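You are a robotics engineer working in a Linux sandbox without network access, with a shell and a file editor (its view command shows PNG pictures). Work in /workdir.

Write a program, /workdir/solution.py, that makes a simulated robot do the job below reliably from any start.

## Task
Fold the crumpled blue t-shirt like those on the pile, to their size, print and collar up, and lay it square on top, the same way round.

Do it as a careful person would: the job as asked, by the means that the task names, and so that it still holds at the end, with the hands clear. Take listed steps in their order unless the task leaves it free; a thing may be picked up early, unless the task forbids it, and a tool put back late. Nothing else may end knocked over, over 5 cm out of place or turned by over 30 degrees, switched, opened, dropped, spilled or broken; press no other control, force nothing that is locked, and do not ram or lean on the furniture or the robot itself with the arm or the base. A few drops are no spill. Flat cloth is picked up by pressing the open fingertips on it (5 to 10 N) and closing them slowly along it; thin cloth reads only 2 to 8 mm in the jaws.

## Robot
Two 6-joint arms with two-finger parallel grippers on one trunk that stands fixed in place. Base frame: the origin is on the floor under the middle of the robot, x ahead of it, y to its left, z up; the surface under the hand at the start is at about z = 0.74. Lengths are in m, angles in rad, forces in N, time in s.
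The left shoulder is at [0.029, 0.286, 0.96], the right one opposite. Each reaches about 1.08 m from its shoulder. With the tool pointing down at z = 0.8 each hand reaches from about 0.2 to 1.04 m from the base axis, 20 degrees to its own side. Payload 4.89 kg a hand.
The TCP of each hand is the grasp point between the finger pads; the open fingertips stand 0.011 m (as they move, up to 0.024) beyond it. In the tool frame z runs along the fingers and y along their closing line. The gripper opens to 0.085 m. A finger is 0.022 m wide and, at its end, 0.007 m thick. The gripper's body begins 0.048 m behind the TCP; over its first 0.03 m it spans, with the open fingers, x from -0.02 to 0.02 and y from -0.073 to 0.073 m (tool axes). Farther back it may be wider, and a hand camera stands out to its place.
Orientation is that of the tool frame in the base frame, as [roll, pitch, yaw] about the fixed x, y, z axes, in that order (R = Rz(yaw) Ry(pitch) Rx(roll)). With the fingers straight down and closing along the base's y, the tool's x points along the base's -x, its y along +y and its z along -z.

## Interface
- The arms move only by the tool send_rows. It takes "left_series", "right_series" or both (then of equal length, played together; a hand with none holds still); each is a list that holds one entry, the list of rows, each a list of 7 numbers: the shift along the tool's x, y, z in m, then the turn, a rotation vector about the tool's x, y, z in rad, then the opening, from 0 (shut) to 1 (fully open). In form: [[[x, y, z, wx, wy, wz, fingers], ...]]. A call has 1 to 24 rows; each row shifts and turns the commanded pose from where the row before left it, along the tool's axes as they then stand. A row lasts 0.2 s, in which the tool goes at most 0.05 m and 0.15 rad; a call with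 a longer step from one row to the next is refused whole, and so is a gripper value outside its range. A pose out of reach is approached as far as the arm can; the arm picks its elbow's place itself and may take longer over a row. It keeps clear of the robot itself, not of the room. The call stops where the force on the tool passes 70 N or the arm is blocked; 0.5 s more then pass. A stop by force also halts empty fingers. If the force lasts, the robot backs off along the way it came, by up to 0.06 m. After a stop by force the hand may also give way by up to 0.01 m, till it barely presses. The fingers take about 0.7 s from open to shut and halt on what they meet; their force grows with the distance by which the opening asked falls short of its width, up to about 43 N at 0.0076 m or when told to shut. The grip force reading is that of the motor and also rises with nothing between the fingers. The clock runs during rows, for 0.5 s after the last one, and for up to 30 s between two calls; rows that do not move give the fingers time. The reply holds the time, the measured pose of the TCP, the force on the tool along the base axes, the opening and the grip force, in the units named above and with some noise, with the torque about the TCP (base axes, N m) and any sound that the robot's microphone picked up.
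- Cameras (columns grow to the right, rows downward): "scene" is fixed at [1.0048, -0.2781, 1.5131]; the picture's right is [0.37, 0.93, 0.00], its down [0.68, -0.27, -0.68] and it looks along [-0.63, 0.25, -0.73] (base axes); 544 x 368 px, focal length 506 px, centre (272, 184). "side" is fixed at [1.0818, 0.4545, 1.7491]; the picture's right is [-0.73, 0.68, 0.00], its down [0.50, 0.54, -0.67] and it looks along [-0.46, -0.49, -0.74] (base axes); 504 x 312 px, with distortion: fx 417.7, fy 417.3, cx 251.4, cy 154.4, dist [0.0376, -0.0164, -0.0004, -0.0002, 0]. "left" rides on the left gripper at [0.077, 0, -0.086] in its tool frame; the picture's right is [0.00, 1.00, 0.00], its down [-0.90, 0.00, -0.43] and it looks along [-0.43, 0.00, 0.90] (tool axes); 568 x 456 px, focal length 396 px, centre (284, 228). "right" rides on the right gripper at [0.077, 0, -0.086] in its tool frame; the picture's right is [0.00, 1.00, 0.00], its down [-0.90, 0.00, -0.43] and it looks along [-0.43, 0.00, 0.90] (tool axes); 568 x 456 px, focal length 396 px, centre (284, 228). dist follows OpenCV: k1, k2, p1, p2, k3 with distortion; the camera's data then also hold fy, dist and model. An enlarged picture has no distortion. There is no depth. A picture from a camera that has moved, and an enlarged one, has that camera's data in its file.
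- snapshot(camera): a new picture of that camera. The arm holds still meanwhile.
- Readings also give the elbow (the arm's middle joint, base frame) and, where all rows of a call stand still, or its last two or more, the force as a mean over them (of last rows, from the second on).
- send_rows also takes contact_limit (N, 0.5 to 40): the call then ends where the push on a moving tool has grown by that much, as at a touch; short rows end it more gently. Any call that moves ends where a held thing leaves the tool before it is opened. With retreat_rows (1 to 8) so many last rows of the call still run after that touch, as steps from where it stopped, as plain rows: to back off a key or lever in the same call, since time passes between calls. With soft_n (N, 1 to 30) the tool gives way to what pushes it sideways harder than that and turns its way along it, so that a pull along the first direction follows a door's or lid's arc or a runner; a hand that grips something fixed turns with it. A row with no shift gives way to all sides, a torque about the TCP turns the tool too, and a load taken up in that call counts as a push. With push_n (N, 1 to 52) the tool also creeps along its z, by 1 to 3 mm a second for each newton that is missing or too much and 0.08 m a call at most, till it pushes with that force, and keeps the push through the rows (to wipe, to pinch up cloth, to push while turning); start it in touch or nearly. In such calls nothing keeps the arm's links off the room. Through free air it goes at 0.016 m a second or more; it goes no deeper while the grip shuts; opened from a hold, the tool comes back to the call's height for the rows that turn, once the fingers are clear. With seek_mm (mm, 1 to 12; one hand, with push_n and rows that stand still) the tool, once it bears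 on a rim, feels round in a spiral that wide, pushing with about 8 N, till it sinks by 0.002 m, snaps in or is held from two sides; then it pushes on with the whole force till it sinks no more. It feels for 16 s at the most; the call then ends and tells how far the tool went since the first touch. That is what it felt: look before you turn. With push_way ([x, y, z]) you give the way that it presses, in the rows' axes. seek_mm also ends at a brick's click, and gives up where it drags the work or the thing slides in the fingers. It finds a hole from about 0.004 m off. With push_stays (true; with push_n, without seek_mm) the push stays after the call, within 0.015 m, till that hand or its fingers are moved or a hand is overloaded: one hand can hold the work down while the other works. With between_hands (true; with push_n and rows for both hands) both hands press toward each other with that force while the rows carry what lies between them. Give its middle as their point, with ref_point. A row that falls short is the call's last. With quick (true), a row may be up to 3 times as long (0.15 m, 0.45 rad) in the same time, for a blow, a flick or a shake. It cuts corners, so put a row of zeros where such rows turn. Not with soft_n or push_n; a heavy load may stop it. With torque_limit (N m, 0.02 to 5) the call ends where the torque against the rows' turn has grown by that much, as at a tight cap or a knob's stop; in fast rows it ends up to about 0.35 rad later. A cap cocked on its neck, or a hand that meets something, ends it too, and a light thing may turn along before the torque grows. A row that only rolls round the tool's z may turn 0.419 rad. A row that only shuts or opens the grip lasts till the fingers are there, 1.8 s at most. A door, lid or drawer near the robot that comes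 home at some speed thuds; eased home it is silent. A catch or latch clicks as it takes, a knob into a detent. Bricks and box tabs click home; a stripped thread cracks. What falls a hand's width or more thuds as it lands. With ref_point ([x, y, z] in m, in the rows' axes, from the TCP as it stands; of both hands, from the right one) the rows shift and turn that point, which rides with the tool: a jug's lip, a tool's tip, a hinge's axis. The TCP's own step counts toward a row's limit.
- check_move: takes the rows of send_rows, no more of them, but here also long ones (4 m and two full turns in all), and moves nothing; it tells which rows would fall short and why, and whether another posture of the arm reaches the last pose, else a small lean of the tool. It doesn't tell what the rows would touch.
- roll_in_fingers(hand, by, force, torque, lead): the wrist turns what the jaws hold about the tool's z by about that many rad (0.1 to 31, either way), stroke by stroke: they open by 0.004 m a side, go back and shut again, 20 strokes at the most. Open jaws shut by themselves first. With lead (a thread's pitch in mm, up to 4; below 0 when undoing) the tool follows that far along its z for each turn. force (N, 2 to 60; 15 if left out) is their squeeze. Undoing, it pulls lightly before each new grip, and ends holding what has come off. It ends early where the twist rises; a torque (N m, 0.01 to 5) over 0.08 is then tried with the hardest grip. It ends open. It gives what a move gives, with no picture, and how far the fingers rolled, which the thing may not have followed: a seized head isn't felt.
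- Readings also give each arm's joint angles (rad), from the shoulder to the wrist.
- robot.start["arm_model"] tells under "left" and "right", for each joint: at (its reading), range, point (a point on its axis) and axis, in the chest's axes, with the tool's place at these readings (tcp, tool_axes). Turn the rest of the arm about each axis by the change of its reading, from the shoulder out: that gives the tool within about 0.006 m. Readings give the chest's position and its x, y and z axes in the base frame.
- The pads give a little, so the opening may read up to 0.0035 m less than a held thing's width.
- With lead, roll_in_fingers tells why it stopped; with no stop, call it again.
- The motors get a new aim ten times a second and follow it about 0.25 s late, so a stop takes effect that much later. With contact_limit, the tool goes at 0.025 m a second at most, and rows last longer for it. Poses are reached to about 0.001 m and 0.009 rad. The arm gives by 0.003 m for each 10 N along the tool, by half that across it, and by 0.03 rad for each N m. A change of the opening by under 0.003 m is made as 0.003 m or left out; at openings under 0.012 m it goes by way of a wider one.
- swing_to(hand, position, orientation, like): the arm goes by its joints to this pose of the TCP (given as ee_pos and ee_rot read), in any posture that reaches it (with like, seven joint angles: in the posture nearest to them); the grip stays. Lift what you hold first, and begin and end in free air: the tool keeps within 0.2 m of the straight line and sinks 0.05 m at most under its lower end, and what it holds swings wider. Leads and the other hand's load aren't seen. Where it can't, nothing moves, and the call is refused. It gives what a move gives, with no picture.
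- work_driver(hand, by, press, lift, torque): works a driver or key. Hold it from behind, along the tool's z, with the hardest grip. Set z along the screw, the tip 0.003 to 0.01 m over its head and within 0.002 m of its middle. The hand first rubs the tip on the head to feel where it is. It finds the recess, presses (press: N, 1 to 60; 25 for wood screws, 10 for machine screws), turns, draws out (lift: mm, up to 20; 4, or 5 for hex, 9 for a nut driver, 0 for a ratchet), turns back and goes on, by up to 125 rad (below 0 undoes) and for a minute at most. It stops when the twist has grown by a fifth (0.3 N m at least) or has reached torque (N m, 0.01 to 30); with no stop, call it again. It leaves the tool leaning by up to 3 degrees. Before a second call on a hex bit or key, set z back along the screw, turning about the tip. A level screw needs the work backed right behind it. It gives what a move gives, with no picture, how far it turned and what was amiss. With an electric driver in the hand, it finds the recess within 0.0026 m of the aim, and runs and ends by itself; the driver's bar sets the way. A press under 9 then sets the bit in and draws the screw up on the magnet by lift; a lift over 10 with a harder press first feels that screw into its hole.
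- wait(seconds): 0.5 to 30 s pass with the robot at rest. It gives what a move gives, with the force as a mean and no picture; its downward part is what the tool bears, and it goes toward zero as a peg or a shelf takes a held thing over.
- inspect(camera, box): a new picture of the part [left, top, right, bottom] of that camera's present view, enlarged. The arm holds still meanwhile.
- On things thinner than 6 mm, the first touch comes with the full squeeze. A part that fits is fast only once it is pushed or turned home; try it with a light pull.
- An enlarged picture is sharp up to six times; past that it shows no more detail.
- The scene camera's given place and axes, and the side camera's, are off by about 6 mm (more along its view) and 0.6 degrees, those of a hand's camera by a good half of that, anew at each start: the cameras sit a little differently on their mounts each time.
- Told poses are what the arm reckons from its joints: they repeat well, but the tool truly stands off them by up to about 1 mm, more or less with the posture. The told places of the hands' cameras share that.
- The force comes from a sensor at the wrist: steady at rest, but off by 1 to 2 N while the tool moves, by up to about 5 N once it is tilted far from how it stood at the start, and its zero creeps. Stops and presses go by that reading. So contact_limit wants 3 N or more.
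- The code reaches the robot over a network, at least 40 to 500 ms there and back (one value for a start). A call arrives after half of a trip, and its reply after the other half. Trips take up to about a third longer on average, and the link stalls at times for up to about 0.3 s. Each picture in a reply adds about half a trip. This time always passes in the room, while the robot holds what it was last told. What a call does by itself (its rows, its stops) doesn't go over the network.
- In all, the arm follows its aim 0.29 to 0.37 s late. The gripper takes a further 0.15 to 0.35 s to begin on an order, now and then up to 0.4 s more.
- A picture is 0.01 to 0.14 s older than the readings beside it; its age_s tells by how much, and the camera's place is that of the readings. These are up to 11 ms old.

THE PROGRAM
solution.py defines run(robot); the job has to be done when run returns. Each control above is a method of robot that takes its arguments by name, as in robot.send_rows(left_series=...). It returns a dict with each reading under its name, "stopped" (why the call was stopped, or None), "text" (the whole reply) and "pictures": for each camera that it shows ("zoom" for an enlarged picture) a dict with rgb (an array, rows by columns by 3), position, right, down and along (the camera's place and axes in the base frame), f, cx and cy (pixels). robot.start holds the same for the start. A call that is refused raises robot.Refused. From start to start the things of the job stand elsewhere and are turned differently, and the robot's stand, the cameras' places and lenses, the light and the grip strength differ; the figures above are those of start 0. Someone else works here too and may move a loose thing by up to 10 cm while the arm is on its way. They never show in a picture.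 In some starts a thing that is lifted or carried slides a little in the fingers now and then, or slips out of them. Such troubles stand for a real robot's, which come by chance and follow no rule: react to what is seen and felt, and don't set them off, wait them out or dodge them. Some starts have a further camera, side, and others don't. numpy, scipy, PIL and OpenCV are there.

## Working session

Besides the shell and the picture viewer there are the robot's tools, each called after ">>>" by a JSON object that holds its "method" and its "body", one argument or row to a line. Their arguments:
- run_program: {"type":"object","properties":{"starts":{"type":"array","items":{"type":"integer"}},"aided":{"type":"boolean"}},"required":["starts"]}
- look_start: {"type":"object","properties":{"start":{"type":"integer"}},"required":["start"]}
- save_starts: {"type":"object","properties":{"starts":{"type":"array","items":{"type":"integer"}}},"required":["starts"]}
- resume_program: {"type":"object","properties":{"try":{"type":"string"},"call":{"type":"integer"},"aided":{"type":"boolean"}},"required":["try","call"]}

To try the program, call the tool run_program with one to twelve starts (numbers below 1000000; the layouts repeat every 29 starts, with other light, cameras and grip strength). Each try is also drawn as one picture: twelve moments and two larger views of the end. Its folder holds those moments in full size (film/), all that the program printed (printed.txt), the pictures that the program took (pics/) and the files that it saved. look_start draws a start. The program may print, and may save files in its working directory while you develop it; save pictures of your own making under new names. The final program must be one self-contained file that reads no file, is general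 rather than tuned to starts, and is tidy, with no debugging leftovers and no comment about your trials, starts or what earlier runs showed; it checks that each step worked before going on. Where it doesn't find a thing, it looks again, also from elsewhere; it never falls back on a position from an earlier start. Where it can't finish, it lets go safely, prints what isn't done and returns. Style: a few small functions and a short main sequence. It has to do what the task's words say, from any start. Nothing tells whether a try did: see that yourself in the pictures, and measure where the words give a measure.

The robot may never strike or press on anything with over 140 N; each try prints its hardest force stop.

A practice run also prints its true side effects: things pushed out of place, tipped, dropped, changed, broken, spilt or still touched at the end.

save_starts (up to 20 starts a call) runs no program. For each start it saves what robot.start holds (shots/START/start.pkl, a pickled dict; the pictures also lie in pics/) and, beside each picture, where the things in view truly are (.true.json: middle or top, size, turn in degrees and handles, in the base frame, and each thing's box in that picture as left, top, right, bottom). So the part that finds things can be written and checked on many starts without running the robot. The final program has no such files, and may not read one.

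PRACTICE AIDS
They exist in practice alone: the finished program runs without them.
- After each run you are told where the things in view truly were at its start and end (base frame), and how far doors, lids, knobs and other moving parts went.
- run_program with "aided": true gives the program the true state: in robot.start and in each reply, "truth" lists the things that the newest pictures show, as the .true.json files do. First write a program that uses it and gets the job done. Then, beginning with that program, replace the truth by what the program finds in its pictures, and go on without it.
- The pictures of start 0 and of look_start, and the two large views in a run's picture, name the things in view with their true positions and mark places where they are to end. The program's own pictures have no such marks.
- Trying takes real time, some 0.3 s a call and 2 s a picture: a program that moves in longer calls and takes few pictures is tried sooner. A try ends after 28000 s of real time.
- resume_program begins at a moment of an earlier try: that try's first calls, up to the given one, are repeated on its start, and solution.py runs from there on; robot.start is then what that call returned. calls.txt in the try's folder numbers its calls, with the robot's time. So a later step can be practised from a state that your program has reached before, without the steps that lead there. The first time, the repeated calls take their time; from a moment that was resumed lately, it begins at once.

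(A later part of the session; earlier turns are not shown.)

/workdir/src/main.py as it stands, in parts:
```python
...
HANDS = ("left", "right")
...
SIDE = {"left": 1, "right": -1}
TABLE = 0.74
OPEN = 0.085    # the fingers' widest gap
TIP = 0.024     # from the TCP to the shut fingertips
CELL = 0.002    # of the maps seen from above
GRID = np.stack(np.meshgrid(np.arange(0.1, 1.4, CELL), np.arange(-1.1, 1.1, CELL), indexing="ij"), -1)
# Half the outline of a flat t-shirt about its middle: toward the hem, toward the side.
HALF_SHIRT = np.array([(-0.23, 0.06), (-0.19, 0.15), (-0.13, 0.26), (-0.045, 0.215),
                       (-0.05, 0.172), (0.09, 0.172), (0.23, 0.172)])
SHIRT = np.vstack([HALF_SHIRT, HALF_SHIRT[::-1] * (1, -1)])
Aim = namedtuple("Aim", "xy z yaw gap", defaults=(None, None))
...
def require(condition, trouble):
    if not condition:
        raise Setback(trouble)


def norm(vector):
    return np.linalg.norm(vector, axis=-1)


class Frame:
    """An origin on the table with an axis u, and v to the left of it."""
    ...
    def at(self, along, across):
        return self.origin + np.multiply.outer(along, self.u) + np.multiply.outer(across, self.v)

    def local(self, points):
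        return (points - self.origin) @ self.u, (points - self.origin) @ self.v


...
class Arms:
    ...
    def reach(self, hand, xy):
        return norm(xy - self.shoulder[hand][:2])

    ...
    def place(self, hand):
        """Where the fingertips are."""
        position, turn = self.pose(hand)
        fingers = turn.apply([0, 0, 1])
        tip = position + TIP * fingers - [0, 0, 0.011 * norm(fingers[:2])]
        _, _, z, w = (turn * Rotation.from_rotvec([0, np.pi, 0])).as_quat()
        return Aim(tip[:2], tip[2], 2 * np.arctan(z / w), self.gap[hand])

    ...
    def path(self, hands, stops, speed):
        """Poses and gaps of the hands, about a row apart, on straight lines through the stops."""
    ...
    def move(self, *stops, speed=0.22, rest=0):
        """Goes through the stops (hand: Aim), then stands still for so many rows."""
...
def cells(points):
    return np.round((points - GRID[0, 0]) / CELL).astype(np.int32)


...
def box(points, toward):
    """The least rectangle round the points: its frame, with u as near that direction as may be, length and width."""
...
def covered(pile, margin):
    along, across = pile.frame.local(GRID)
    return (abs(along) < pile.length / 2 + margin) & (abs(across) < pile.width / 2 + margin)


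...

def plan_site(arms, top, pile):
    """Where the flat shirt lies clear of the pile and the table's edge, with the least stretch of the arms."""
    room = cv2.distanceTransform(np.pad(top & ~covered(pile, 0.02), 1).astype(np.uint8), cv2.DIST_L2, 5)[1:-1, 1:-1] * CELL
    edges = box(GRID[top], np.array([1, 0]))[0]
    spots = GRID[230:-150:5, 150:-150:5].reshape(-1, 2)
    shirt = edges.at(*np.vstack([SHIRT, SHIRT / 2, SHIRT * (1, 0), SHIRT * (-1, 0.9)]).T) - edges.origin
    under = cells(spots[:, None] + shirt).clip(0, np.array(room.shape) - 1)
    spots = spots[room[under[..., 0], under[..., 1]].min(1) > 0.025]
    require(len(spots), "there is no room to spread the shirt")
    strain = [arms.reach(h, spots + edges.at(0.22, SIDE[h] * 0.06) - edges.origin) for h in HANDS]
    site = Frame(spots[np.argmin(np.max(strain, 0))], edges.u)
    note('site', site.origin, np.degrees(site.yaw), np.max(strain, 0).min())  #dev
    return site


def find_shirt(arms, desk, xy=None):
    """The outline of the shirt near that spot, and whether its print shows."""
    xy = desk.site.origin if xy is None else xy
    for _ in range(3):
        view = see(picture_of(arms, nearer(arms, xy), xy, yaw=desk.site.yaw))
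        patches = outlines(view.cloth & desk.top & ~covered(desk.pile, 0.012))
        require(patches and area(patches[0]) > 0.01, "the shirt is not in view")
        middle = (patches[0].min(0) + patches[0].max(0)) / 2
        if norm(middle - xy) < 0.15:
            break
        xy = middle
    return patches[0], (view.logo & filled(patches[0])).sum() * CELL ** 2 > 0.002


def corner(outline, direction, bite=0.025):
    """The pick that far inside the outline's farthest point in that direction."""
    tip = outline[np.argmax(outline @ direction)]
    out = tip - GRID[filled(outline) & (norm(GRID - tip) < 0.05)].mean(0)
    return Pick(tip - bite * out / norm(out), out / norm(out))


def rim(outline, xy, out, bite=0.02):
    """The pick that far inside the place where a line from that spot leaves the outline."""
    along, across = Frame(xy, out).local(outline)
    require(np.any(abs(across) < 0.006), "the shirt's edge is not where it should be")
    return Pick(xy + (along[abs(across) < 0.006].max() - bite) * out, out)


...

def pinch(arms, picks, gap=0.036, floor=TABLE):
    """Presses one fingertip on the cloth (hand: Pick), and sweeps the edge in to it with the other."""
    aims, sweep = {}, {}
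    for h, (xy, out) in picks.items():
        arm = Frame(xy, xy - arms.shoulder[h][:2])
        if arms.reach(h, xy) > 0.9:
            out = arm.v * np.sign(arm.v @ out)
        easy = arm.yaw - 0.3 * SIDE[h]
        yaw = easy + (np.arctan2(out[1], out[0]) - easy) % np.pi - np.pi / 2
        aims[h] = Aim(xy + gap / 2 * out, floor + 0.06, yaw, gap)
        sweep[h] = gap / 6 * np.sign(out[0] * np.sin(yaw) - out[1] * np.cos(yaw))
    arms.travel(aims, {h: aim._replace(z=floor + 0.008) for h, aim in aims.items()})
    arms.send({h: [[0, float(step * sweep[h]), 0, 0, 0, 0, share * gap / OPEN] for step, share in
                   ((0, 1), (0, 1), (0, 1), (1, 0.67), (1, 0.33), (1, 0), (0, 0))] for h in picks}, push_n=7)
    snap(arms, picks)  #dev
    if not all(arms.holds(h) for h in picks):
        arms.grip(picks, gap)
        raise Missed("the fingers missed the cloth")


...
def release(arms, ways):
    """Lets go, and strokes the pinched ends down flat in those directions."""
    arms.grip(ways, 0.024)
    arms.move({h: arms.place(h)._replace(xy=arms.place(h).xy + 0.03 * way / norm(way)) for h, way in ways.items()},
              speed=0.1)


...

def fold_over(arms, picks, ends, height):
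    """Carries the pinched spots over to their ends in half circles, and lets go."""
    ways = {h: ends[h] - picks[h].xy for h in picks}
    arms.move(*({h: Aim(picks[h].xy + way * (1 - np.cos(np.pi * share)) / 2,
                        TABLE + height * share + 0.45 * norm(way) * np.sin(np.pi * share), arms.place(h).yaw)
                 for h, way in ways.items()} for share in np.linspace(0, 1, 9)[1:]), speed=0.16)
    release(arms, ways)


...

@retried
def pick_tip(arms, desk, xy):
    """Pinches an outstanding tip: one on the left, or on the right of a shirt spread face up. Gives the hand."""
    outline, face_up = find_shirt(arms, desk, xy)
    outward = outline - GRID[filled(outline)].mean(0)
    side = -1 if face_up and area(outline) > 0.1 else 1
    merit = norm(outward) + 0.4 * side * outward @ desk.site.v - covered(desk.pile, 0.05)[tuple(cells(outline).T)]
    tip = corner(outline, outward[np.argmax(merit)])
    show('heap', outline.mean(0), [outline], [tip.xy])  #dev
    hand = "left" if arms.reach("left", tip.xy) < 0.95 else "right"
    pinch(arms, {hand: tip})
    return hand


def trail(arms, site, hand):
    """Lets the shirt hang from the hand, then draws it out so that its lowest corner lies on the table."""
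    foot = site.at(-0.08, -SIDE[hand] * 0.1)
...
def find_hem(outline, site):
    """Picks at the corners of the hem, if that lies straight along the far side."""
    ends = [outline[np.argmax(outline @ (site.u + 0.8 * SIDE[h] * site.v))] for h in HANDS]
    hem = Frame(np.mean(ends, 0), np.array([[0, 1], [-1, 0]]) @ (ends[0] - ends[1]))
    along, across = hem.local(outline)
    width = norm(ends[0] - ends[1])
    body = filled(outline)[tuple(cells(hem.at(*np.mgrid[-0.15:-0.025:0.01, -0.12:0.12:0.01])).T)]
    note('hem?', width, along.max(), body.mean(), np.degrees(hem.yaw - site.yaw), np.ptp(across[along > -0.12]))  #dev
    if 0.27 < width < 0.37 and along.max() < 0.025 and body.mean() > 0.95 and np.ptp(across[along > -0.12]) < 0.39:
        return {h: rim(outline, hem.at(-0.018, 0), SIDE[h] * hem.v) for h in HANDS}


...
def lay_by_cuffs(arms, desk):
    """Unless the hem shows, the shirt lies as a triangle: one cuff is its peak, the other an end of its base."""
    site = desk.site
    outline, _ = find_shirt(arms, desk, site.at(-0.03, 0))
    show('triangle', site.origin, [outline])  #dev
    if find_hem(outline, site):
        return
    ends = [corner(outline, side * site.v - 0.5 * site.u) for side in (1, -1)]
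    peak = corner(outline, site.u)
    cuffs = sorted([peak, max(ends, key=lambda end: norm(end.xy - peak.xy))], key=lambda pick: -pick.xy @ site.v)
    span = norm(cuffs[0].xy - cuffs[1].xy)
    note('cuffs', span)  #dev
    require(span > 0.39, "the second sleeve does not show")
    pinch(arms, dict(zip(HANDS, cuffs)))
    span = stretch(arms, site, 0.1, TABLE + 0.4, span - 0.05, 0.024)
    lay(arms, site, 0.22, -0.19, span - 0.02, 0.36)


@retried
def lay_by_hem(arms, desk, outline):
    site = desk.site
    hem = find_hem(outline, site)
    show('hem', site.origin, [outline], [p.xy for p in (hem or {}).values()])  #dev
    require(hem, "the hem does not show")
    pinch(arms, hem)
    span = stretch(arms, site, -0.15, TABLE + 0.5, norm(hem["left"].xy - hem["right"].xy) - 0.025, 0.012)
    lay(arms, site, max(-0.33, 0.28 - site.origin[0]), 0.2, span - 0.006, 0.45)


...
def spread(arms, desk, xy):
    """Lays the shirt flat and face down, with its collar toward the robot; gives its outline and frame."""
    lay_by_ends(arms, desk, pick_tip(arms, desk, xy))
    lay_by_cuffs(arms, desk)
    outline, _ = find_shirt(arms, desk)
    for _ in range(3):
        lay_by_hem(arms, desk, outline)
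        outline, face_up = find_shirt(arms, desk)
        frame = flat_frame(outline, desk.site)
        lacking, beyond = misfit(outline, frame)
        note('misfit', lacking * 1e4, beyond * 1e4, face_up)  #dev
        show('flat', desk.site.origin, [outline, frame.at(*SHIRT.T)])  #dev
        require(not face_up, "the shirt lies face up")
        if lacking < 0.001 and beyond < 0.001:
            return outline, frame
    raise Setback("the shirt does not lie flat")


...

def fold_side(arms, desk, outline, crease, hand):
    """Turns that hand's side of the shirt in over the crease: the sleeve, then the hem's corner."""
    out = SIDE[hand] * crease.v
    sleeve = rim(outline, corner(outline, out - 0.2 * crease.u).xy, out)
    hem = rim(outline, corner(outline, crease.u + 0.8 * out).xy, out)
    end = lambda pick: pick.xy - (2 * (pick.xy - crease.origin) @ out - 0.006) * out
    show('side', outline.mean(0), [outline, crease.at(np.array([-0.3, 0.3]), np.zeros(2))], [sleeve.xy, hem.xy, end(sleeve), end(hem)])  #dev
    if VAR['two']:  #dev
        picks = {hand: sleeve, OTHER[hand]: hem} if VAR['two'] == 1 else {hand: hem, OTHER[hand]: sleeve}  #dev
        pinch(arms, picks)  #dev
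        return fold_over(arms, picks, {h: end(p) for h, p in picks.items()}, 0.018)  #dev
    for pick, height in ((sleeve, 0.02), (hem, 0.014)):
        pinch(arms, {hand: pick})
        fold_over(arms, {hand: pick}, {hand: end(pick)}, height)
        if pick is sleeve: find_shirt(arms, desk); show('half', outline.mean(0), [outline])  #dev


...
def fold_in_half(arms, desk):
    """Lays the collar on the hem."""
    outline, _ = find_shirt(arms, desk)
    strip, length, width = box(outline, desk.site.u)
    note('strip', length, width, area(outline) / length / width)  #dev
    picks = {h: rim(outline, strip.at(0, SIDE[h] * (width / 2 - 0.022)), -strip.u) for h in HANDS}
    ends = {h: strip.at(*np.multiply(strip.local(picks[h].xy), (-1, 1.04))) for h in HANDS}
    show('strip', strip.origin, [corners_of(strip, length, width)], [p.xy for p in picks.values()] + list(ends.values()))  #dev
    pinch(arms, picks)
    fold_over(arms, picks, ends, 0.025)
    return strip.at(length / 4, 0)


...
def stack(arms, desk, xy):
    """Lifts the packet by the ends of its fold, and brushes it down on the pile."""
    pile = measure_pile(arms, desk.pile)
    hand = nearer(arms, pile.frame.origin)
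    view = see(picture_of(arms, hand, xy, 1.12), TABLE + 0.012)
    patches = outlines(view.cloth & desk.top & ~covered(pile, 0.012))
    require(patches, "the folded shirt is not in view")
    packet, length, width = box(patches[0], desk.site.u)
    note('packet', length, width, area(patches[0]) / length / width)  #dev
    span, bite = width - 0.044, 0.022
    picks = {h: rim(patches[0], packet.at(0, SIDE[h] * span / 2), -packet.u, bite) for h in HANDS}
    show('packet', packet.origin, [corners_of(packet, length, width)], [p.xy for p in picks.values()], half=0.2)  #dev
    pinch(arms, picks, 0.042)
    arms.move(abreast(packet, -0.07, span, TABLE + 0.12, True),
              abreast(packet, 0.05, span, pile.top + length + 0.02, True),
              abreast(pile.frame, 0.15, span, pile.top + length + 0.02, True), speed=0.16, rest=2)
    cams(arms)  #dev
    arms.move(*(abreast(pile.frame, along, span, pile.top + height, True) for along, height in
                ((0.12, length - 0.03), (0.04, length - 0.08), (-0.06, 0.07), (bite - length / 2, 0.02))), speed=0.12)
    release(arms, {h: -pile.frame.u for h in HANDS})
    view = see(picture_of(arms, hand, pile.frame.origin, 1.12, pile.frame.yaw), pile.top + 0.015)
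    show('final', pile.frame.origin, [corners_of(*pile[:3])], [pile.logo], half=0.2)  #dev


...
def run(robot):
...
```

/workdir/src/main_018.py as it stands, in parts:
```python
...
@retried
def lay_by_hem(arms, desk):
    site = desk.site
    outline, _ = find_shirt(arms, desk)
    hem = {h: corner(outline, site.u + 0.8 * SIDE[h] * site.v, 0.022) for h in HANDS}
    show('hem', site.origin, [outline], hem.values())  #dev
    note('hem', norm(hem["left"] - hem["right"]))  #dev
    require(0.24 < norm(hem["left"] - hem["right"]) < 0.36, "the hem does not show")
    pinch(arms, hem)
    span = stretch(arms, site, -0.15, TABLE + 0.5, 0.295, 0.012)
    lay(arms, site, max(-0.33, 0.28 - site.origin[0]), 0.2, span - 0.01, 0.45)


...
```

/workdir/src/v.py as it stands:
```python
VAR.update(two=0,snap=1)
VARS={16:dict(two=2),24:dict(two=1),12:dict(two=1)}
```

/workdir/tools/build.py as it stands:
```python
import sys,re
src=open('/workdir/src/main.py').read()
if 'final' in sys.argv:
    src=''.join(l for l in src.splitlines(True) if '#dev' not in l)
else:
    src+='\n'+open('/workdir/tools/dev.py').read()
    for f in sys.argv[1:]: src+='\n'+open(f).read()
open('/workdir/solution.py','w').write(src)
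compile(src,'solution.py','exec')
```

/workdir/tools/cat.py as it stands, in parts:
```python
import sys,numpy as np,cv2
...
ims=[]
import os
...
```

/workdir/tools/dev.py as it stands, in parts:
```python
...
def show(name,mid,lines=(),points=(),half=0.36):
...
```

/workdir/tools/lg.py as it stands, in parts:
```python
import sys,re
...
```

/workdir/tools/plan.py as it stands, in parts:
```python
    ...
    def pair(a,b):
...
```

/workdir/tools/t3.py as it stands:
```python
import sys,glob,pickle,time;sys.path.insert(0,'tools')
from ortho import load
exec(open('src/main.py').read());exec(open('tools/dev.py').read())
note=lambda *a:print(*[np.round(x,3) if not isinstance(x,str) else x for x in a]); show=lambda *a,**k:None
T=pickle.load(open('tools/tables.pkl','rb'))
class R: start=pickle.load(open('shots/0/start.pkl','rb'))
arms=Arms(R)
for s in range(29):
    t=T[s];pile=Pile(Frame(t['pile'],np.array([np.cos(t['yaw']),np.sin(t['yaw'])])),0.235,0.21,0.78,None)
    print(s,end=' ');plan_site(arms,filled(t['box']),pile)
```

View /workdir/view/a.png

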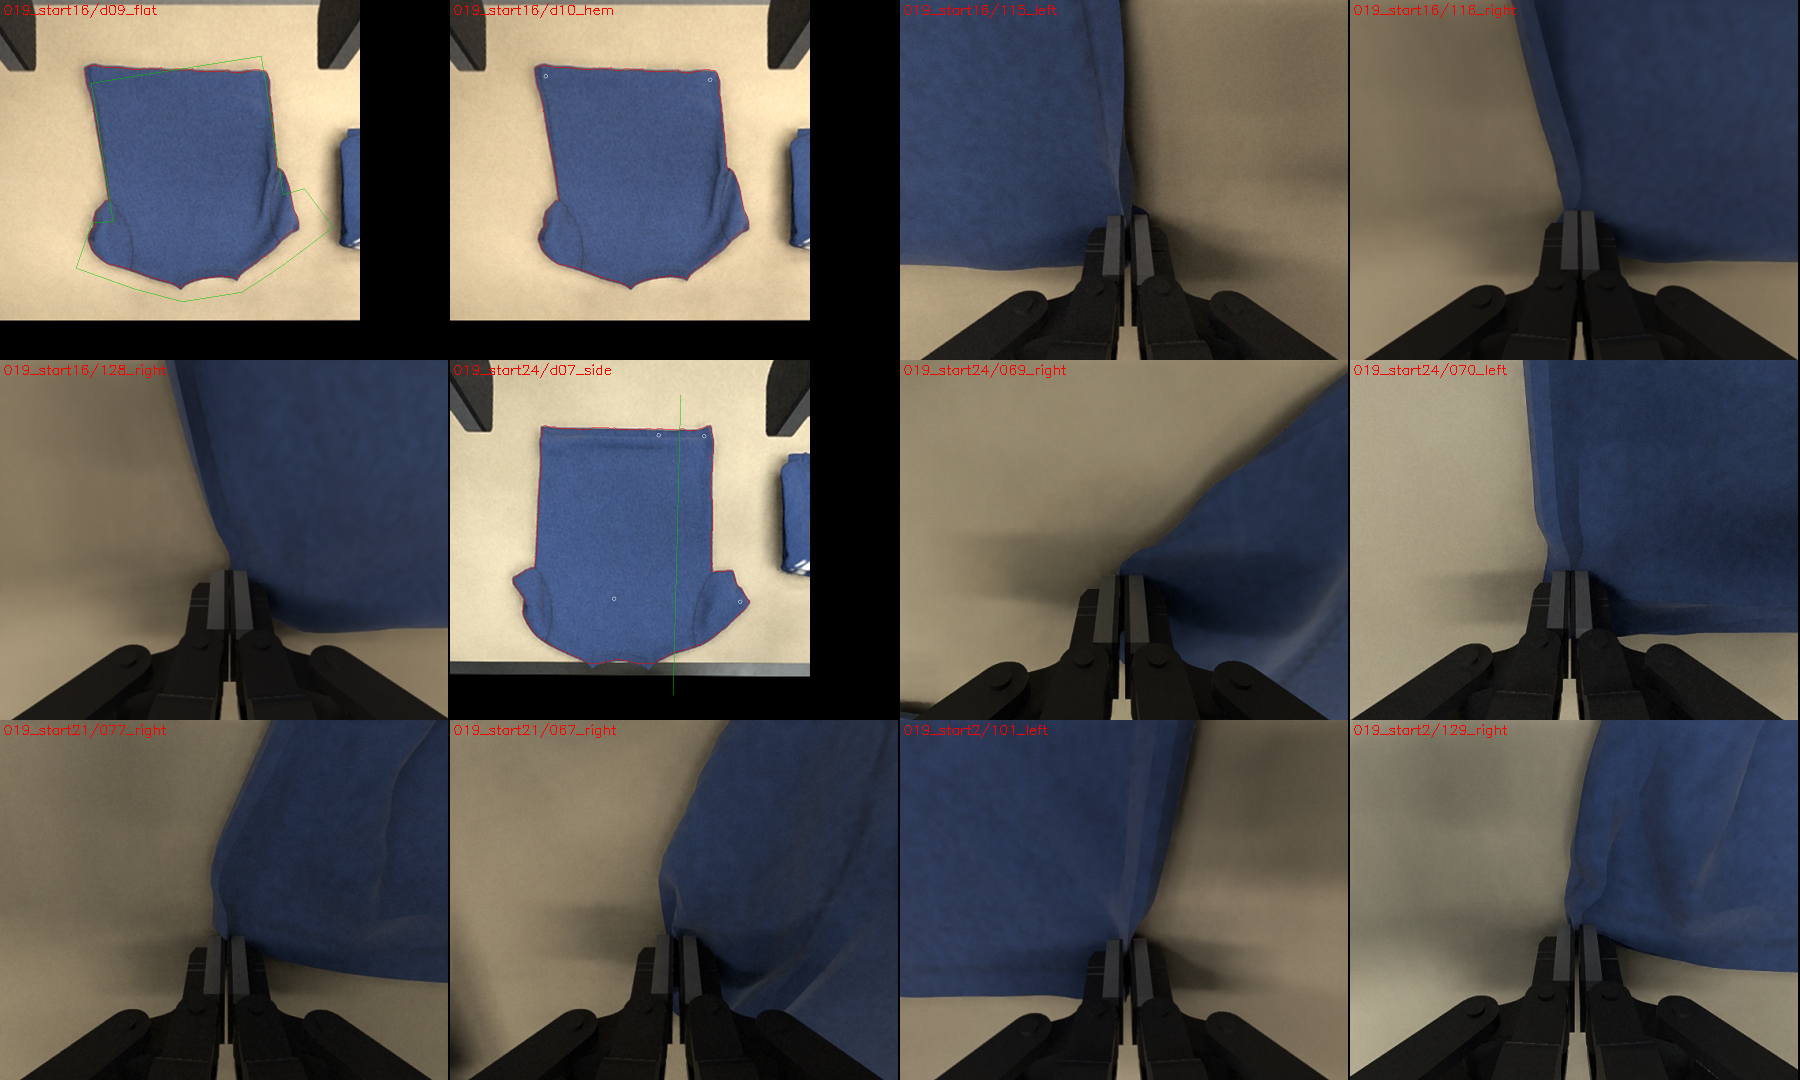

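```bash
cd /workdir && cat > tools/ed.py <<'E'
import re
P='/workdir/src/main.py'
S={'s':open(P).read()}
def rep(a,b,n=1):
    assert S['s'].count(a)>=1,a
    assert n==0 or S['s'].count(a)==n,(a,S['s'].count(a))
    S['s']=S['s'].replace(a,b)
def fn(name,new):
    """replace a top-level function (with its decorator)"""
    m=re.search(r'^(@\w+\n)?def '+name+r'\(.*?(?=^\S(?!.*#dev)|\Z)',S['s'],re.S|re.M) if False else None
    L=S['s'].split('\n');i=next(k for k,l in enumerate(L) if l.startswith('def '+name+'('))
    j=i+1
    while j<len(L) and (not L[j] or L[j][0]==' '): j+=1
    while not L[j-1]: j-=1
    if L[i-1].startswith('@'): i-=1
    if not new.strip(): j+=2
    L[i:j]=new.strip('\n').split('\n') if new.strip() else [];S['s']='\n'.join(L)
def save(): open(P,'w').write(S['s']);compile(S['s'],P,'exec')
E
python - <<'E'
import sys;sys.path.insert(0,'tools')
from ed import *
rep('''HALF_SHIRT = np.array([(-0.23, 0.06), (-0.19, 0.15), (-0.13, 0.26)''','''HALF_SHIRT = np.array([(-0.24, 0.06), (-0.195, 0.15), (-0.13, 0.26)''')
rep('''TIP = 0.024 ''','''BITE = 0.028    # so much of a cloth's edge goes between the fingers
TIP = 0.024 ''')
fn('plan_site','''
def plan_site(arms, top, pile):
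    """Where the flat shirt lies clear of the pile and the table's edge, with little stretch of the arms."""
    free = np.pad(top & ~covered(pile, 0.02), 1).astype(np.uint8)
    edges = box(GRID[top], np.array([1, 0]))[0]
    spots = GRID[230:-150:5, 150:-150:5].reshape(-1, 2)
    shirt = edges.at(*np.vstack([SHIRT, SHIRT / 2, SHIRT * (1, 0), SHIRT * (-0.9, 0.9)]).T) - edges.origin
    under = cells(spots[:, None] + shirt).clip(0, np.array(top.shape) - 1) + 1
    room = cv2.distanceTransform(free, cv2.DIST_L2, 5)[under[..., 0], under[..., 1]].min(1) * CELL
    strain = np.max([arms.reach(h, spots + edges.at(0.22, SIDE[h] * 0.06) - edges.origin) for h in HANDS], 0)
    best = np.argmin(strain + 3 * np.maximum(strain - 0.92, 0) - 2 * np.minimum(room, 0.06) + (room < 0.02))
    require(room[best] >= 0.02, "there is no room to spread the shirt")
    note('site', spots[best], np.degrees(edges.yaw), strain[best], room[best])  #dev
    return Frame(spots[best], edges.u)
''')
rep('def rim(outline, xy, out, bite=0.02):','def rim(outline, xy, out):')
rep('.max() - bite) * out, out)','''.max() - BITE) * out, out)


def hem_corner(outline, frame, hand):
    """The pick at the hem's corner on that hand's side, with the shirt's side edge between the fingers."""
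    tip = Frame(*corner(outline, frame.u + 0.8 * SIDE[hand] * frame.v, 0))
    end, out = (tip.u - SIDE[hand] * tip.v) / np.sqrt(2), (tip.u + SIDE[hand] * tip.v) / np.sqrt(2)
    return rim(outline, tip.origin - 0.018 * end, out)


def sleeve_end(outline, frame, hand):
    out = SIDE[hand] * frame.v
    return rim(outline, corner(outline, out - 0.2 * frame.u).xy, out)''')
rep('def pinch(arms, picks, gap=0.036, floor=TABLE):','def pinch(arms, desk, picks, gap=0.042):')
rep('''        easy = arm.yaw - 0.3 * SIDE[h]
        yaw = easy + (np.arctan2(out[1], out[0]) - easy) % np.pi - np.pi / 2
        aims[h] = Aim(xy + gap / 2 * out, floor + 0.06, yaw, gap)
''','''        require(not covered(desk.pile, 0.022)[tuple(cells(np.array([xy, xy + gap * out])).T)].any(),
                "the shirt lies too near the pile")
        yaw = shutting_along(out, arm.yaw - 0.3 * SIDE[h])
        aims[h] = Aim(xy + gap / 2 * out, TABLE + 0.06, yaw, gap)
''')
rep('aim._replace(z=floor + 0.008)','aim._replace(z=TABLE + 0.008)')
rep('''def pinch(''','''def shutting_along(way, near):
    """The yaw, nearest the given one, at which the fingers shut along that way."""
    return near + (np.arctan2(way[1], way[0]) - near) % np.pi - np.pi / 2


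def pinch(''')
rep('pinch(arms, {','pinch(arms, desk, {',0);rep('pinch(arms, dict','pinch(arms, desk, dict');rep('pinch(arms, hem','pinch(arms, desk, hem');rep('pinch(arms, picks','pinch(arms, desk, picks',0)
fn('fold_over','''
def fold_over(arms, picks, ends, height, way):
    """Carries the pinched spots over to their ends in half circles, and lets go."""
    stops = []
    for share in np.linspace(0, 1, 9)[1:]:
        stops.append({})
        for h, (xy, _) in picks.items():
            yaw = arms.place(h).yaw
            stops[-1][h] = Aim(xy + (ends[h] - xy) * (1 - np.cos(np.pi * share)) / 2,
                               TABLE + height * share + 0.45 * norm(ends[h] - xy) * np.sin(np.pi * share),
                               yaw + share * (shutting_along(way, yaw) - yaw))
    arms.move(*stops, speed=0.16)
    release(arms, {h: way for h in picks})
''')
rep("arms.place(h).xy + 0.03 * way / norm(way))","arms.place(h).xy + 0.04 * way)")
rep('''        return {h: rim(outline, hem.at(-0.018, 0), SIDE[h] * hem.v) for h in HANDS}''','''        return {h: hem_corner(outline, hem, h) for h in HANDS}''')
rep('''    ends = [corner(outline, side * site.v - 0.5 * site.u) for side in (1, -1)]
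    peak = corner(outline, site.u)
    cuffs = sorted([peak, max(ends, key=lambda end: norm(end.xy - peak.xy))], key=lambda pick: -pick.xy @ site.v)
''','''    cuffs = max(([corner(outline, site.v - 0.5 * site.u), corner(outline, site.u - 0.9 * site.v)],
                 [corner(outline, site.u + 0.9 * site.v), corner(outline, -site.v - 0.5 * site.u)]),
                key=lambda pair: norm(pair[0].xy - pair[1].xy))
''')
rep("require(span > 0.39,","require(span > 0.41,")
rep('''def lay_by_hem(arms, desk, outline):
    site = desk.site
''','''def lay_by_hem(arms, desk):
    site = desk.site
    outline, _ = find_shirt(arms, desk)
''')
rep("0.28 - site.origin[0]), 0.2,","0.28 - site.origin[0]), 0.21,")
rep('''    outline, _ = find_shirt(arms, desk)
    for _ in range(3):
        lay_by_hem(arms, desk, outline)''','''    for _ in range(3):
        lay_by_hem(arms, desk)''')
fn('fold_side','''
@retried
def fold_in(arms, desk, hand, find, crease, end, height):
    outline, _ = find_shirt(arms, desk)
    pick = find(outline, crease, hand)
    show('side', desk.site.origin, [outline, crease.at(np.array([-0.3, 0.3]), np.zeros(2))], [pick.xy, end])  #dev
    pinch(arms, desk, {hand: pick})
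    fold_over(arms, {hand: pick}, {hand: end}, height, -SIDE[hand] * crease.v)


def fold_side(arms, desk, outline, crease, hand):
    """Turns that hand's side of the shirt in over the crease: the sleeve, then the hem's corner."""
    for find, height in ((sleeve_end, 0.02), (hem_corner, 0.014)):
        along, across = crease.local(find(outline, crease, hand).xy)
        fold_in(arms, desk, hand, find, crease, crease.at(along, SIDE[hand] * 0.006 - across), height)
''')
rep("fold_over(arms, picks, ends, 0.025)","fold_over(arms, picks, ends, 0.025, strip.u)")
rep("span, bite = width - 0.044, 0.022","span = width - 0.044")
rep("-packet.u, bite)","-packet.u)");rep("(bite - length / 2","(BITE - length / 2");rep("picks, 0.042)","picks, 0.048)")
save()
E
echo "VAR.update(snap=1)" > src/v.py; python tools/build.py src/v.py && python tools/t3.py | tr '\n' ';'
```

```text
0 site [0.67 0.09] 0.0 0.944 0.022;1 site [0.76 0.15] 0.646 1.054 0.024;2 site [0.56 0.13] -0.0 0.871 0.06;3 site [0.61 0.25] -0.0 0.982 0.02;4 site [0.68 0.01] -0.0 0.918 0.032;5 site [0.72 0.11] 0.409 0.999 0.02;6 site [0.77 0.  ] 0.0 0.997 0.028;7 site [0.67 0.05] -0.0 0.926 0.023;8 site [0.76 0.08] -0.0 1.02 0.02;9 site [0.72 0.  ] -0.407 0.952 0.028;10 site [0.62 0.16] -0.0 0.937 0.026;11 site [0.67 0.09] 0.409 0.945 0.022;12 site [0.6  0.13] -0.0 0.904 0.062;13 site [0.6  0.06] 0.57 0.87 0.06;14 site [0.67 0.27] -0.0 1.042 0.022;15 site [0.57 0.16] -0.0 0.896 0.026;16 site [0.56 0.11] -0.0 0.86 0.062;17 site [0.56 0.  ] -0.0 0.805 0.077;18 site [0.67 0.14] -0.0 0.969 0.028;19 site [0.61 0.  ] -0.0 0.85 0.06;20 site [0.67 0.14] -0.0 0.969 0.024;21 site [0.56 0.1 ] -0.0 0.854 0.06;22 Traceback (most recent call last):
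  File "/workdir/tools/t3.py", line 10, in <module>
    print(s,end=' ');plan_site(arms,filled(t['box']),pile)
                     ~~~~~~~~~^^^^^^^^^^^^^^^^^^^^^^^^^^^^
  File "<string>", line 312, in plan_site
  File "<string>", line 40, in require
Setback: there is no room to spread the shirt
```

>>> {"method": "run_program", "body": {
  "starts": [16,24,12,2,21,0],
  "aided": true
}}

```text
start 16: the program ran to its end; ended at 264 s after 153 calls; force stops 0; side effects: none; picture: runs/020_start16/film.png
truly, at the start (base frame, m): blue t-shirt middle [0.464, -0.023, 0.766], its own corners (two of the hem, then the upper outer ends) [[0.415, -0.056, 0.746], [0.431, -0.005, 0.742], [0.48, -0.054, 0.741], [0.434, 0.12, 0.747]], the middle of its top edge [0.496, 0.023, 0.742], 20% lying open; folded blue t-shirt middle [0.53, -0.34, 0.771], turned -92.0 degrees; folded blue t-shirt middle [0.527, -0.351, 0.75], turned -95.0 degrees
truly, at the end (base frame, m): blue t-shirt middle [0.515, -0.353, 0.792], its own corners (two of the hem, then the upper outer ends) [[0.63, -0.263, 0.791], [0.64, -0.397, 0.796], [0.518, -0.44, 0.79], [0.569, -0.271, 0.794]], the middle of its top edge [0.629, -0.382, 0.795], 31% lying open; folded blue t-shirt middle [0.53, -0.34, 0.771], turned -92.0 degrees; folded blue t-shirt middle [0.527, -0.351, 0.75], turned -95.0 degrees

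start 24: the program ran to its end; ended at 219 s after 104 calls; force stops 0; side effects: visitor tee is still touched; picture: runs/020_start24/film.png
truly, at the start (base frame, m): blue t-shirt middle [0.534, -0.08, 0.766], its own corners (two of the hem, then the upper outer ends) [[0.483, -0.111, 0.746], [0.502, -0.061, 0.742], [0.548, -0.112, 0.741], [0.511, 0.064, 0.747]], the middle of its top edge [0.568, -0.036, 0.742], 20% lying open; folded blue t-shirt middle [0.6, -0.321, 0.771], turned -92.0 degrees; folded blue t-shirt middle [0.598, -0.331, 0.75], turned -94.0 degrees
truly, at the end (base frame, m): blue t-shirt middle [0.576, 0.108, 0.748], its own corners (two of the hem, then the upper outer ends) [[0.821, 0.122, 0.756], [0.815, 0.067, 0.754], [0.488, 0.117, 0.749], [0.464, 0.145, 0.764]], the middle of its top edge [0.373, 0.118, 0.742], 50% lying open; folded blue t-shirt middle [0.6, -0.321, 0.771], turned -92.0 degrees; folded blue t-shirt middle [0.598, -0.331, 0.75], turned -94.0 degrees
the fingers missed the cloth
the fingers missed the cloth
not done: the fingers missed the cloth

start 12: the program ran to its end; ended at 208 s after 110 calls; force stops 0; side effects: none; picture: runs/020_start12/film.png
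truly, at the start (base frame, m): blue t-shirt middle [0.528, 0.049, 0.766], its own corners (two of the hem, then the upper outer ends) [[0.47, 0.035, 0.746], [0.504, 0.077, 0.742], [0.533, 0.015, 0.741], [0.55, 0.194, 0.747]], the middle of its top edge [0.574, 0.081, 0.742], 20% lying open; folded blue t-shirt middle [0.544, -0.306, 0.771], turned -78.0 degrees; folded blue t-shirt middle [0.546, -0.307, 0.75], turned -81.0 degrees
truly, at the end (base frame, m): blue t-shirt middle [0.528, -0.31, 0.795], its own corners (two of the hem, then the upper outer ends) [[0.655, -0.245, 0.797], [0.663, -0.338, 0.796], [0.56, -0.392, 0.8], [0.435, -0.233, 0.791]], the middle of its top edge [0.636, -0.277, 0.801], 29% lying open; folded blue t-shirt middle [0.544, -0.306, 0.771], turned -78.0 degrees; folded blue t-shirt middle [0.546, -0.307, 0.75], turned -81.0 degrees

start 2: the program ran to its end; ended at 217 s after 116 calls; force stops 0; side effects: visitor tee is still touched; picture: runs/020_start2/film.png
truly, at the start (base frame, m): blue t-shirt middle [0.439, 0.058, 0.766], its own corners (two of the hem, then the upper outer ends) [[0.38, 0.057, 0.746], [0.422, 0.091, 0.742], [0.436, 0.023, 0.741], [0.492, 0.194, 0.747]], the middle of its top edge [0.491, 0.079, 0.742], 20% lying open; folded blue t-shirt middle [0.537, -0.308, 0.771], turned -87.0 degrees; folded blue t-shirt middle [0.536, -0.315, 0.75], turned -90.0 degrees
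truly, at the end (base frame, m): blue t-shirt middle [0.563, 0.141, 0.748], its own corners (two of the hem, then the upper outer ends) [[0.805, 0.178, 0.756], [0.803, 0.092, 0.752], [0.477, 0.092, 0.761], [0.501, 0.181, 0.768]], the middle of its top edge [0.367, 0.153, 0.744], 51% lying open; folded blue t-shirt middle [0.537, -0.308, 0.771], turned -87.0 degrees; folded blue t-shirt middle [0.536, -0.315, 0.75], turned -90.0 degrees
the fingers missed the cloth
the fingers missed the cloth
not done: the fingers missed the cloth

start 21: the program ran to its end; ended at 238 s after 125 calls; force stops 0; side effects: none; picture: runs/020_start21/film.png
truly, at the start (base frame, m): blue t-shirt middle [0.462, -0.048, 0.766], its own corners (two of the hem, then the upper outer ends) [[0.406, -0.069, 0.746], [0.435, -0.023, 0.742], [0.471, -0.082, 0.741], [0.467, 0.098, 0.747]], the middle of its top edge [0.504, -0.011, 0.742], 21% lying open; folded blue t-shirt middle [0.443, -0.344, 0.771], turned -89.0 degrees; folded blue t-shirt middle [0.441, -0.352, 0.75], turned -92.0 degrees
truly, at the end (base frame, m): blue t-shirt middle [0.429, -0.343, 0.791], its own corners (two of the hem, then the upper outer ends) [[0.56, -0.239, 0.787], [0.553, -0.419, 0.791], [0.443, -0.435, 0.79], [0.438, -0.299, 0.786]], the middle of its top edge [0.545, -0.343, 0.79], 32% lying open; folded blue t-shirt middle [0.443, -0.344, 0.771], turned -89.0 degrees; folded blue t-shirt middle [0.441, -0.352, 0.75], turned -92.0 degrees

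start 0: the program ran to its end; ended at 202 s after 110 calls; force stops 0; side effects: none; picture: runs/020_start0/film.png
truly, at the start (base frame, m): blue t-shirt middle [0.599, -0.056, 0.766], its own corners (two of the hem, then the upper outer ends) [[0.547, -0.086, 0.746], [0.567, -0.036, 0.742], [0.613, -0.088, 0.741], [0.579, 0.088, 0.747]], the middle of its top edge [0.634, -0.013, 0.742], 20% lying open; folded blue t-shirt middle [0.606, -0.32, 0.771], turned -93.0 degrees; folded blue t-shirt middle [0.603, -0.331, 0.75], turned -96.0 degrees
truly, at the end (base frame, m): blue t-shirt middle [0.587, -0.321, 0.792], its own corners (two of the hem, then the upper outer ends) [[0.678, -0.302, 0.798], [0.702, -0.39, 0.791], [0.651, -0.336, 0.791], [0.619, -0.24, 0.792]], the middle of its top edge [0.699, -0.327, 0.789], 30% lying open; folded blue t-shirt middle [0.605, -0.32, 0.771], turned -93.0 degrees; folded blue t-shirt middle [0.603, -0.331, 0.75], turned -96.0 degrees
```

```bash
cd /workdir; python tools/notes.py 020 | grep -vE "stretch|layout|hem\?|pile|site"; python tools/cat.py view/a.png 6 325 runs/020*/d*_flat.png $(for d in runs/020*; do ls $d/d*_strip.png | head -1; done) runs/020*/d*_packet.png runs/020*/d*_final.png
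```

```text
== runs/020_start0
   #48 t=None >> flat 0.344 0.476 1.379 0.755
   #48 t=None >> misfit 0.0 0.0 False
   #66 t=None >> edge [0.0,-0.107] -1.37 -0.105
   #84 t=None >> strip 0.487 0.214 0.927
   #97 t=None >> packet 0.244 0.216 0.897
== runs/020_start12
   #48 t=None >> flat 0.347 0.489 -1.667 0.572
   #48 t=None >> misfit 0.0 0.0 False
   #66 t=None >> edge [0.0,-0.113] -0.846 -0.105
   #84 t=None >> strip 0.494 0.212 0.908
   #97 t=None >> packet 0.24 0.21 0.908
== runs/020_start16
   #32 t=None >> cuffs 0.498
   #47 t=None >> SETBACK the hem does not show
   #91 t=None >> flat 0.347 0.491 0.784 0.425
   #91 t=None >> misfit 0.0 0.0 False
   #109 t=None >> edge [-0.0,-0.1] 0.936 -0.105
   #127 t=None >> strip 0.496 0.224 0.872
   #140 t=None >> packet 0.243 0.241 0.867
== runs/020_start2
   #30 t=None >> cuffs 0.478
   #61 t=None >> flat 0.344 0.474 -1.464 -1.005
   #61 t=None >> misfit 0.0 0.0 False
   #79 t=None >> edge [-0.0,-0.105] -0.207 -0.106
   #97 t=None >> strip 0.486 0.209 0.919
   #102 t=190.9 >> MISS
   #104 t=None >> strip 0.479 0.211 0.913
   #109 t=204.3 >> MISS
   #111 t=None >> strip 0.478 0.211 0.9
   #116 t=217.3 >> SETBACK the fingers missed the cloth
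== runs/020_start21
   #31 t=None >> cuffs 0.484
   #63 t=None >> flat 0.347 0.487 3.51 2.047
   #63 t=None >> misfit 0.0 0.0 False
   #81 t=None >> edge [-0.0,-0.099] 1.547 -0.105
   #99 t=None >> strip 0.499 0.224 0.873
   #112 t=None >> packet 0.25 0.235 0.834
   #123 t=233.3 note right hand out of reach,approached as far as the arm can: row 2 (row 2: the arm would meet the robot's body; short by 0.014 m and 0.0 rad)
== runs/020_start24
   #49 t=None >> flat 0.344 0.482 0.21 -0.128
   #49 t=None >> misfit 0.0 0.0 False
   #67 t=None >> edge [-0.0,-0.116] -1.999 -0.104
   #85 t=None >> strip 0.489 0.206 0.904
   #90 t=188.4 >> MISS
   #92 t=None >> strip 0.484 0.205 0.913
   #97 t=203.8 >> MISS
   #99 t=None >> strip 0.484 0.204 0.909
   #104 t=218.7 >> SETBACK the fingers missed the cloth
```

View /workdir/view/a.png

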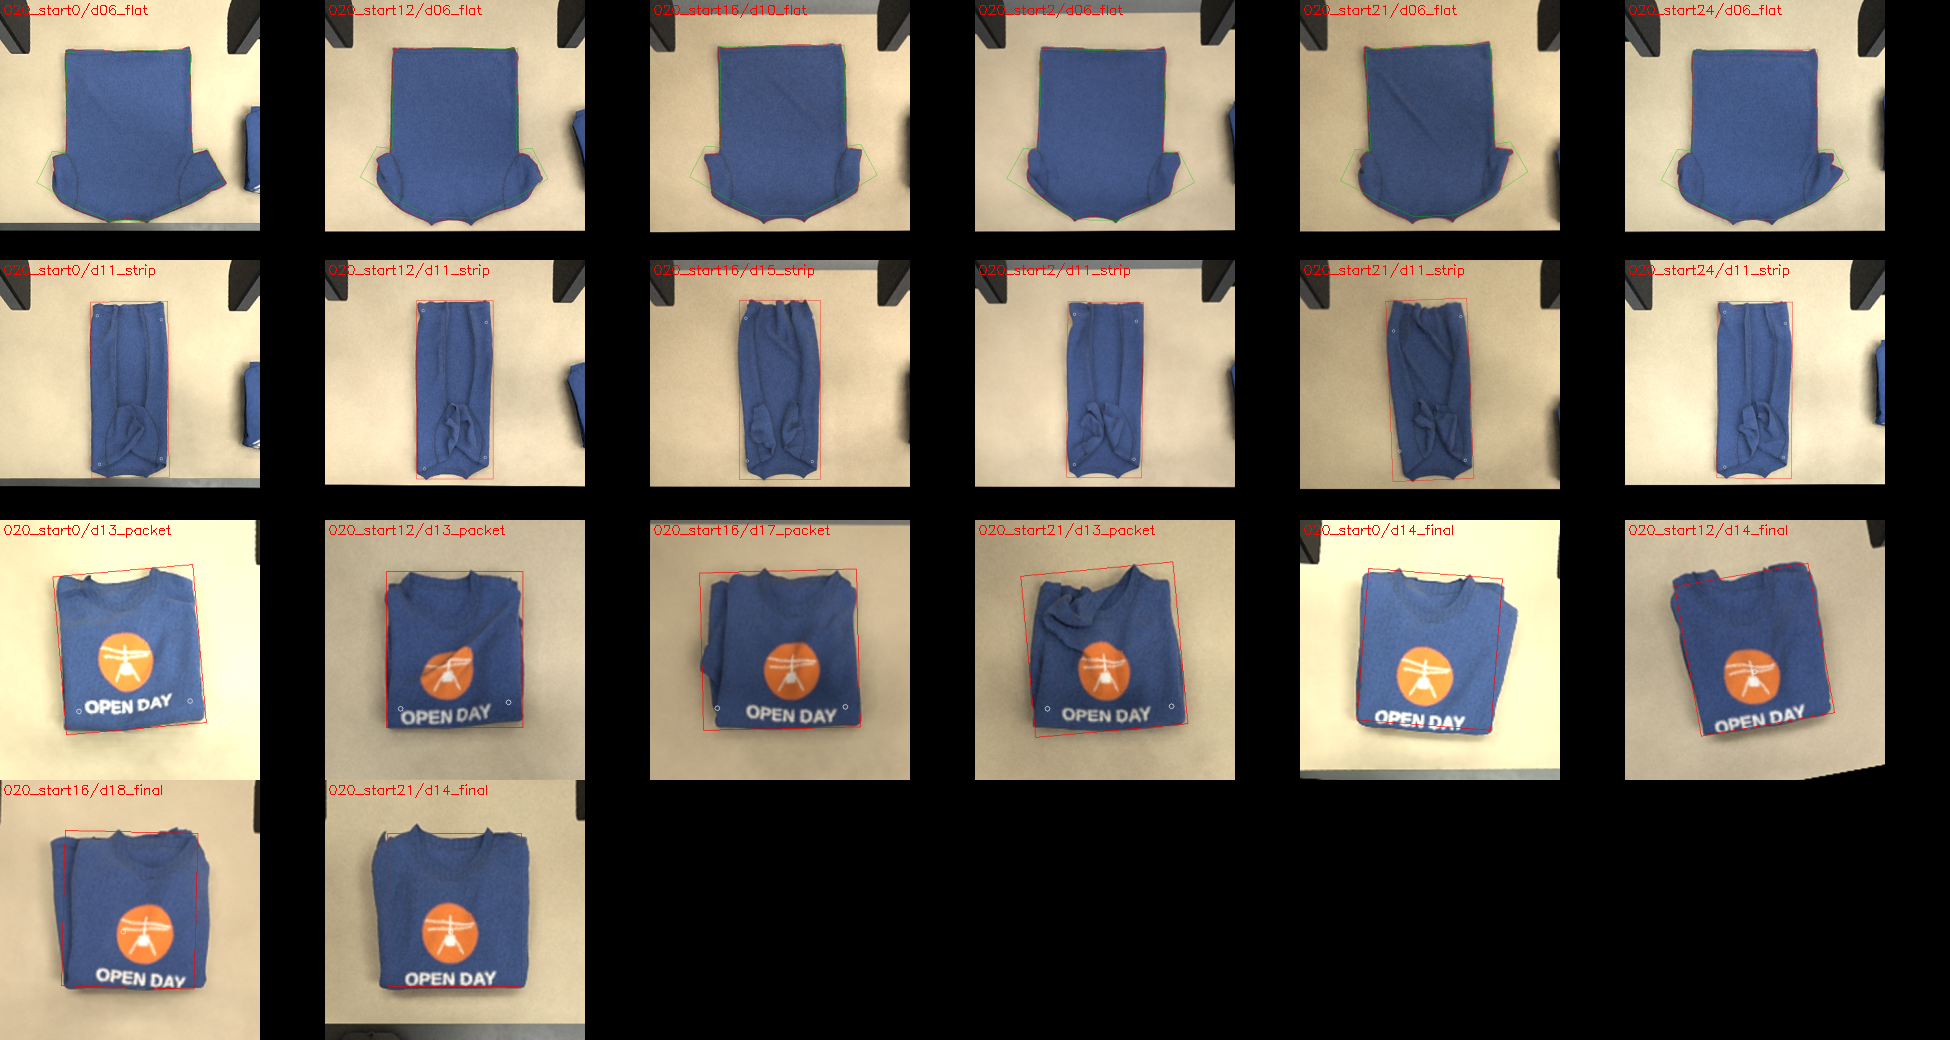

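```bash
cd /workdir && python tools/lg.py runs/020_start2 97 116 | grep -E "push_n"|cut -c1-200; python tools/lg.py runs/020_start24 85 116 | grep -E "push_n"|cut -c1-200; for s in 0 12 16 21; do grep push_n runs/020_start$s/log.txt | tail -2 | sed -E 's/send_rows|\{.push_n.: 7\}//g' | cut -c1-200; done; python - <<'E'
import glob,subprocess
L=lambda r:sorted(glob.glob(f'runs/020_start{r}/pics/*png'))
fs=[L(s)[-1] for s in (0,12,16,21)]+L(2)[-8:-6]+L(24)[-8:-6]+[glob.glob(f'runs/020_start{s}/d*strip.png')[0] for s in (0,16,21,24)]
subprocess.run(['python','tools/cat.py','view/a.png','4','490']+fs)
E
```

```text
#99 t=188.1 real=20/704 [7] {'push_n': 7} L [0.361,0.219,0.768] F[1.4,-0.2,5.8] gap 0.0 9.7 | R [0.377,0.057,0.768] F[-1.6,0.8,5.9] gap 0.003 22.9
#106 t=201.5 real=20/764 [7] {'push_n': 7} L [0.368,0.221,0.767] F[-0.3,0.0,7.6] gap 0.0 19.0 | R [0.395,0.055,0.767] F[0.6,0.1,7.2] gap 0.004 22.8
#113 t=214.5 real=18/828 [7] {'push_n': 7} L [0.370,0.222,0.767] F[-1.9,-0.4,7.8] gap 0.0 16.7 | R [0.404,0.054,0.767] F[-2.5,0.9,8.3] gap 0.004 23.0
#87 t=184.6 real=14/665 [7] {'push_n': 7} L [0.368,0.182,0.767] F[-0.3,0.2,3.7] gap 0.0 28.0 | R [0.398,0.019,0.767] F[-1.6,-0.1,7.2] gap 0.003 35.3
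#94 t=199.8 real=15/731 [7] {'push_n': 7} L [0.370,0.183,0.767] F[0.1,-0.1,2.0] gap 0.0 26.0 | R [0.406,0.019,0.767] F[-1.7,0.2,7.6] gap 0.003 34.9
#101 t=214.9 real=19/800 [7] {'push_n': 7} L [0.368,0.182,0.769] F[0.1,-0.3,1.0] gap 0.0 23.9 | R [0.410,0.018,0.767] F[-1.6,0.6,8.0] gap 0.003 34.6
#86 t=155.8 real=18/588  [7]   L [0.4515, 0.1705, 0.7682] F[-2.3, 0.7, 8.3] gap 0.0024 42.7 | R [0.4663, 0.0011, 0.7679] F[-2.7, -0.9, 10.1] gap 0.0043 42.9
#99 t=183.6 real=28/734  [7]   L [0.7094, 0.1684, 0.7711] F[1.0, -0.4, 8.1] gap 0.0072 11.1 | R [0.7272, -0.0017, 0.7717] F[-1.5, 0.0, 7.1] gap 0.0067 31.6
#86 t=161.1 real=17/643  [7]   L [0.3635, 0.1863, 0.7673] F[-0.9, 2.3, 8.7] gap 0.0015 31.3 | R [0.396, 0.0225, 0.7679] F[0.4, 0.2, 6.4] gap 0.0036 31.8
#99 t=187.6 real=18/754  [7]   L [0.6072, 0.1945, 0.773] F[-1.4, 0.2, 8.2] gap 0.0053 31.8 | R [0.617, 0.0283, 0.772] F[-2.1, 0.7, 8.3] gap 0.0041 32.0
#129 t=220.3 real=19/922  [7]   L [0.3806, 0.1972, 0.7676] F[2.6, -0.9, 7.3] gap 0.0031 25.6 | R [0.3787, 0.0194, 0.7684] F[-2.7, 0.3, 8.2] gap 0.004 26.1
#142 t=245.0 real=15/1015  [7]   L [0.6187, 0.216, 0.7682] F[-2.0, -0.3, 11.0] gap 0.0047 25.3 | R [0.62, 0.0197, 0.773] F[-1.5, -1.4, 10.4] gap 0.0071 26.0
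#101 t=187.4 real=32/686  [7]   L [0.418, 0.185, 0.7673] F[0.2, 0.6, 10.6] gap 0.0032 8.4 | R [0.3886, 0.0036, 0.7673] F[-2.3, -0.3, 9.0] gap 0.0032 36.8
#114 t=215.8 real=30/822  [7]   L [0.6276, 0.1935, 0.7716] F[-2.2, -0.4, 10.6] gap 0.0068 37.0 | R [0.6332, 0.0014, 0.7709] F[0.3, 1.0, 7.0] gap 0.0072 25.6
```

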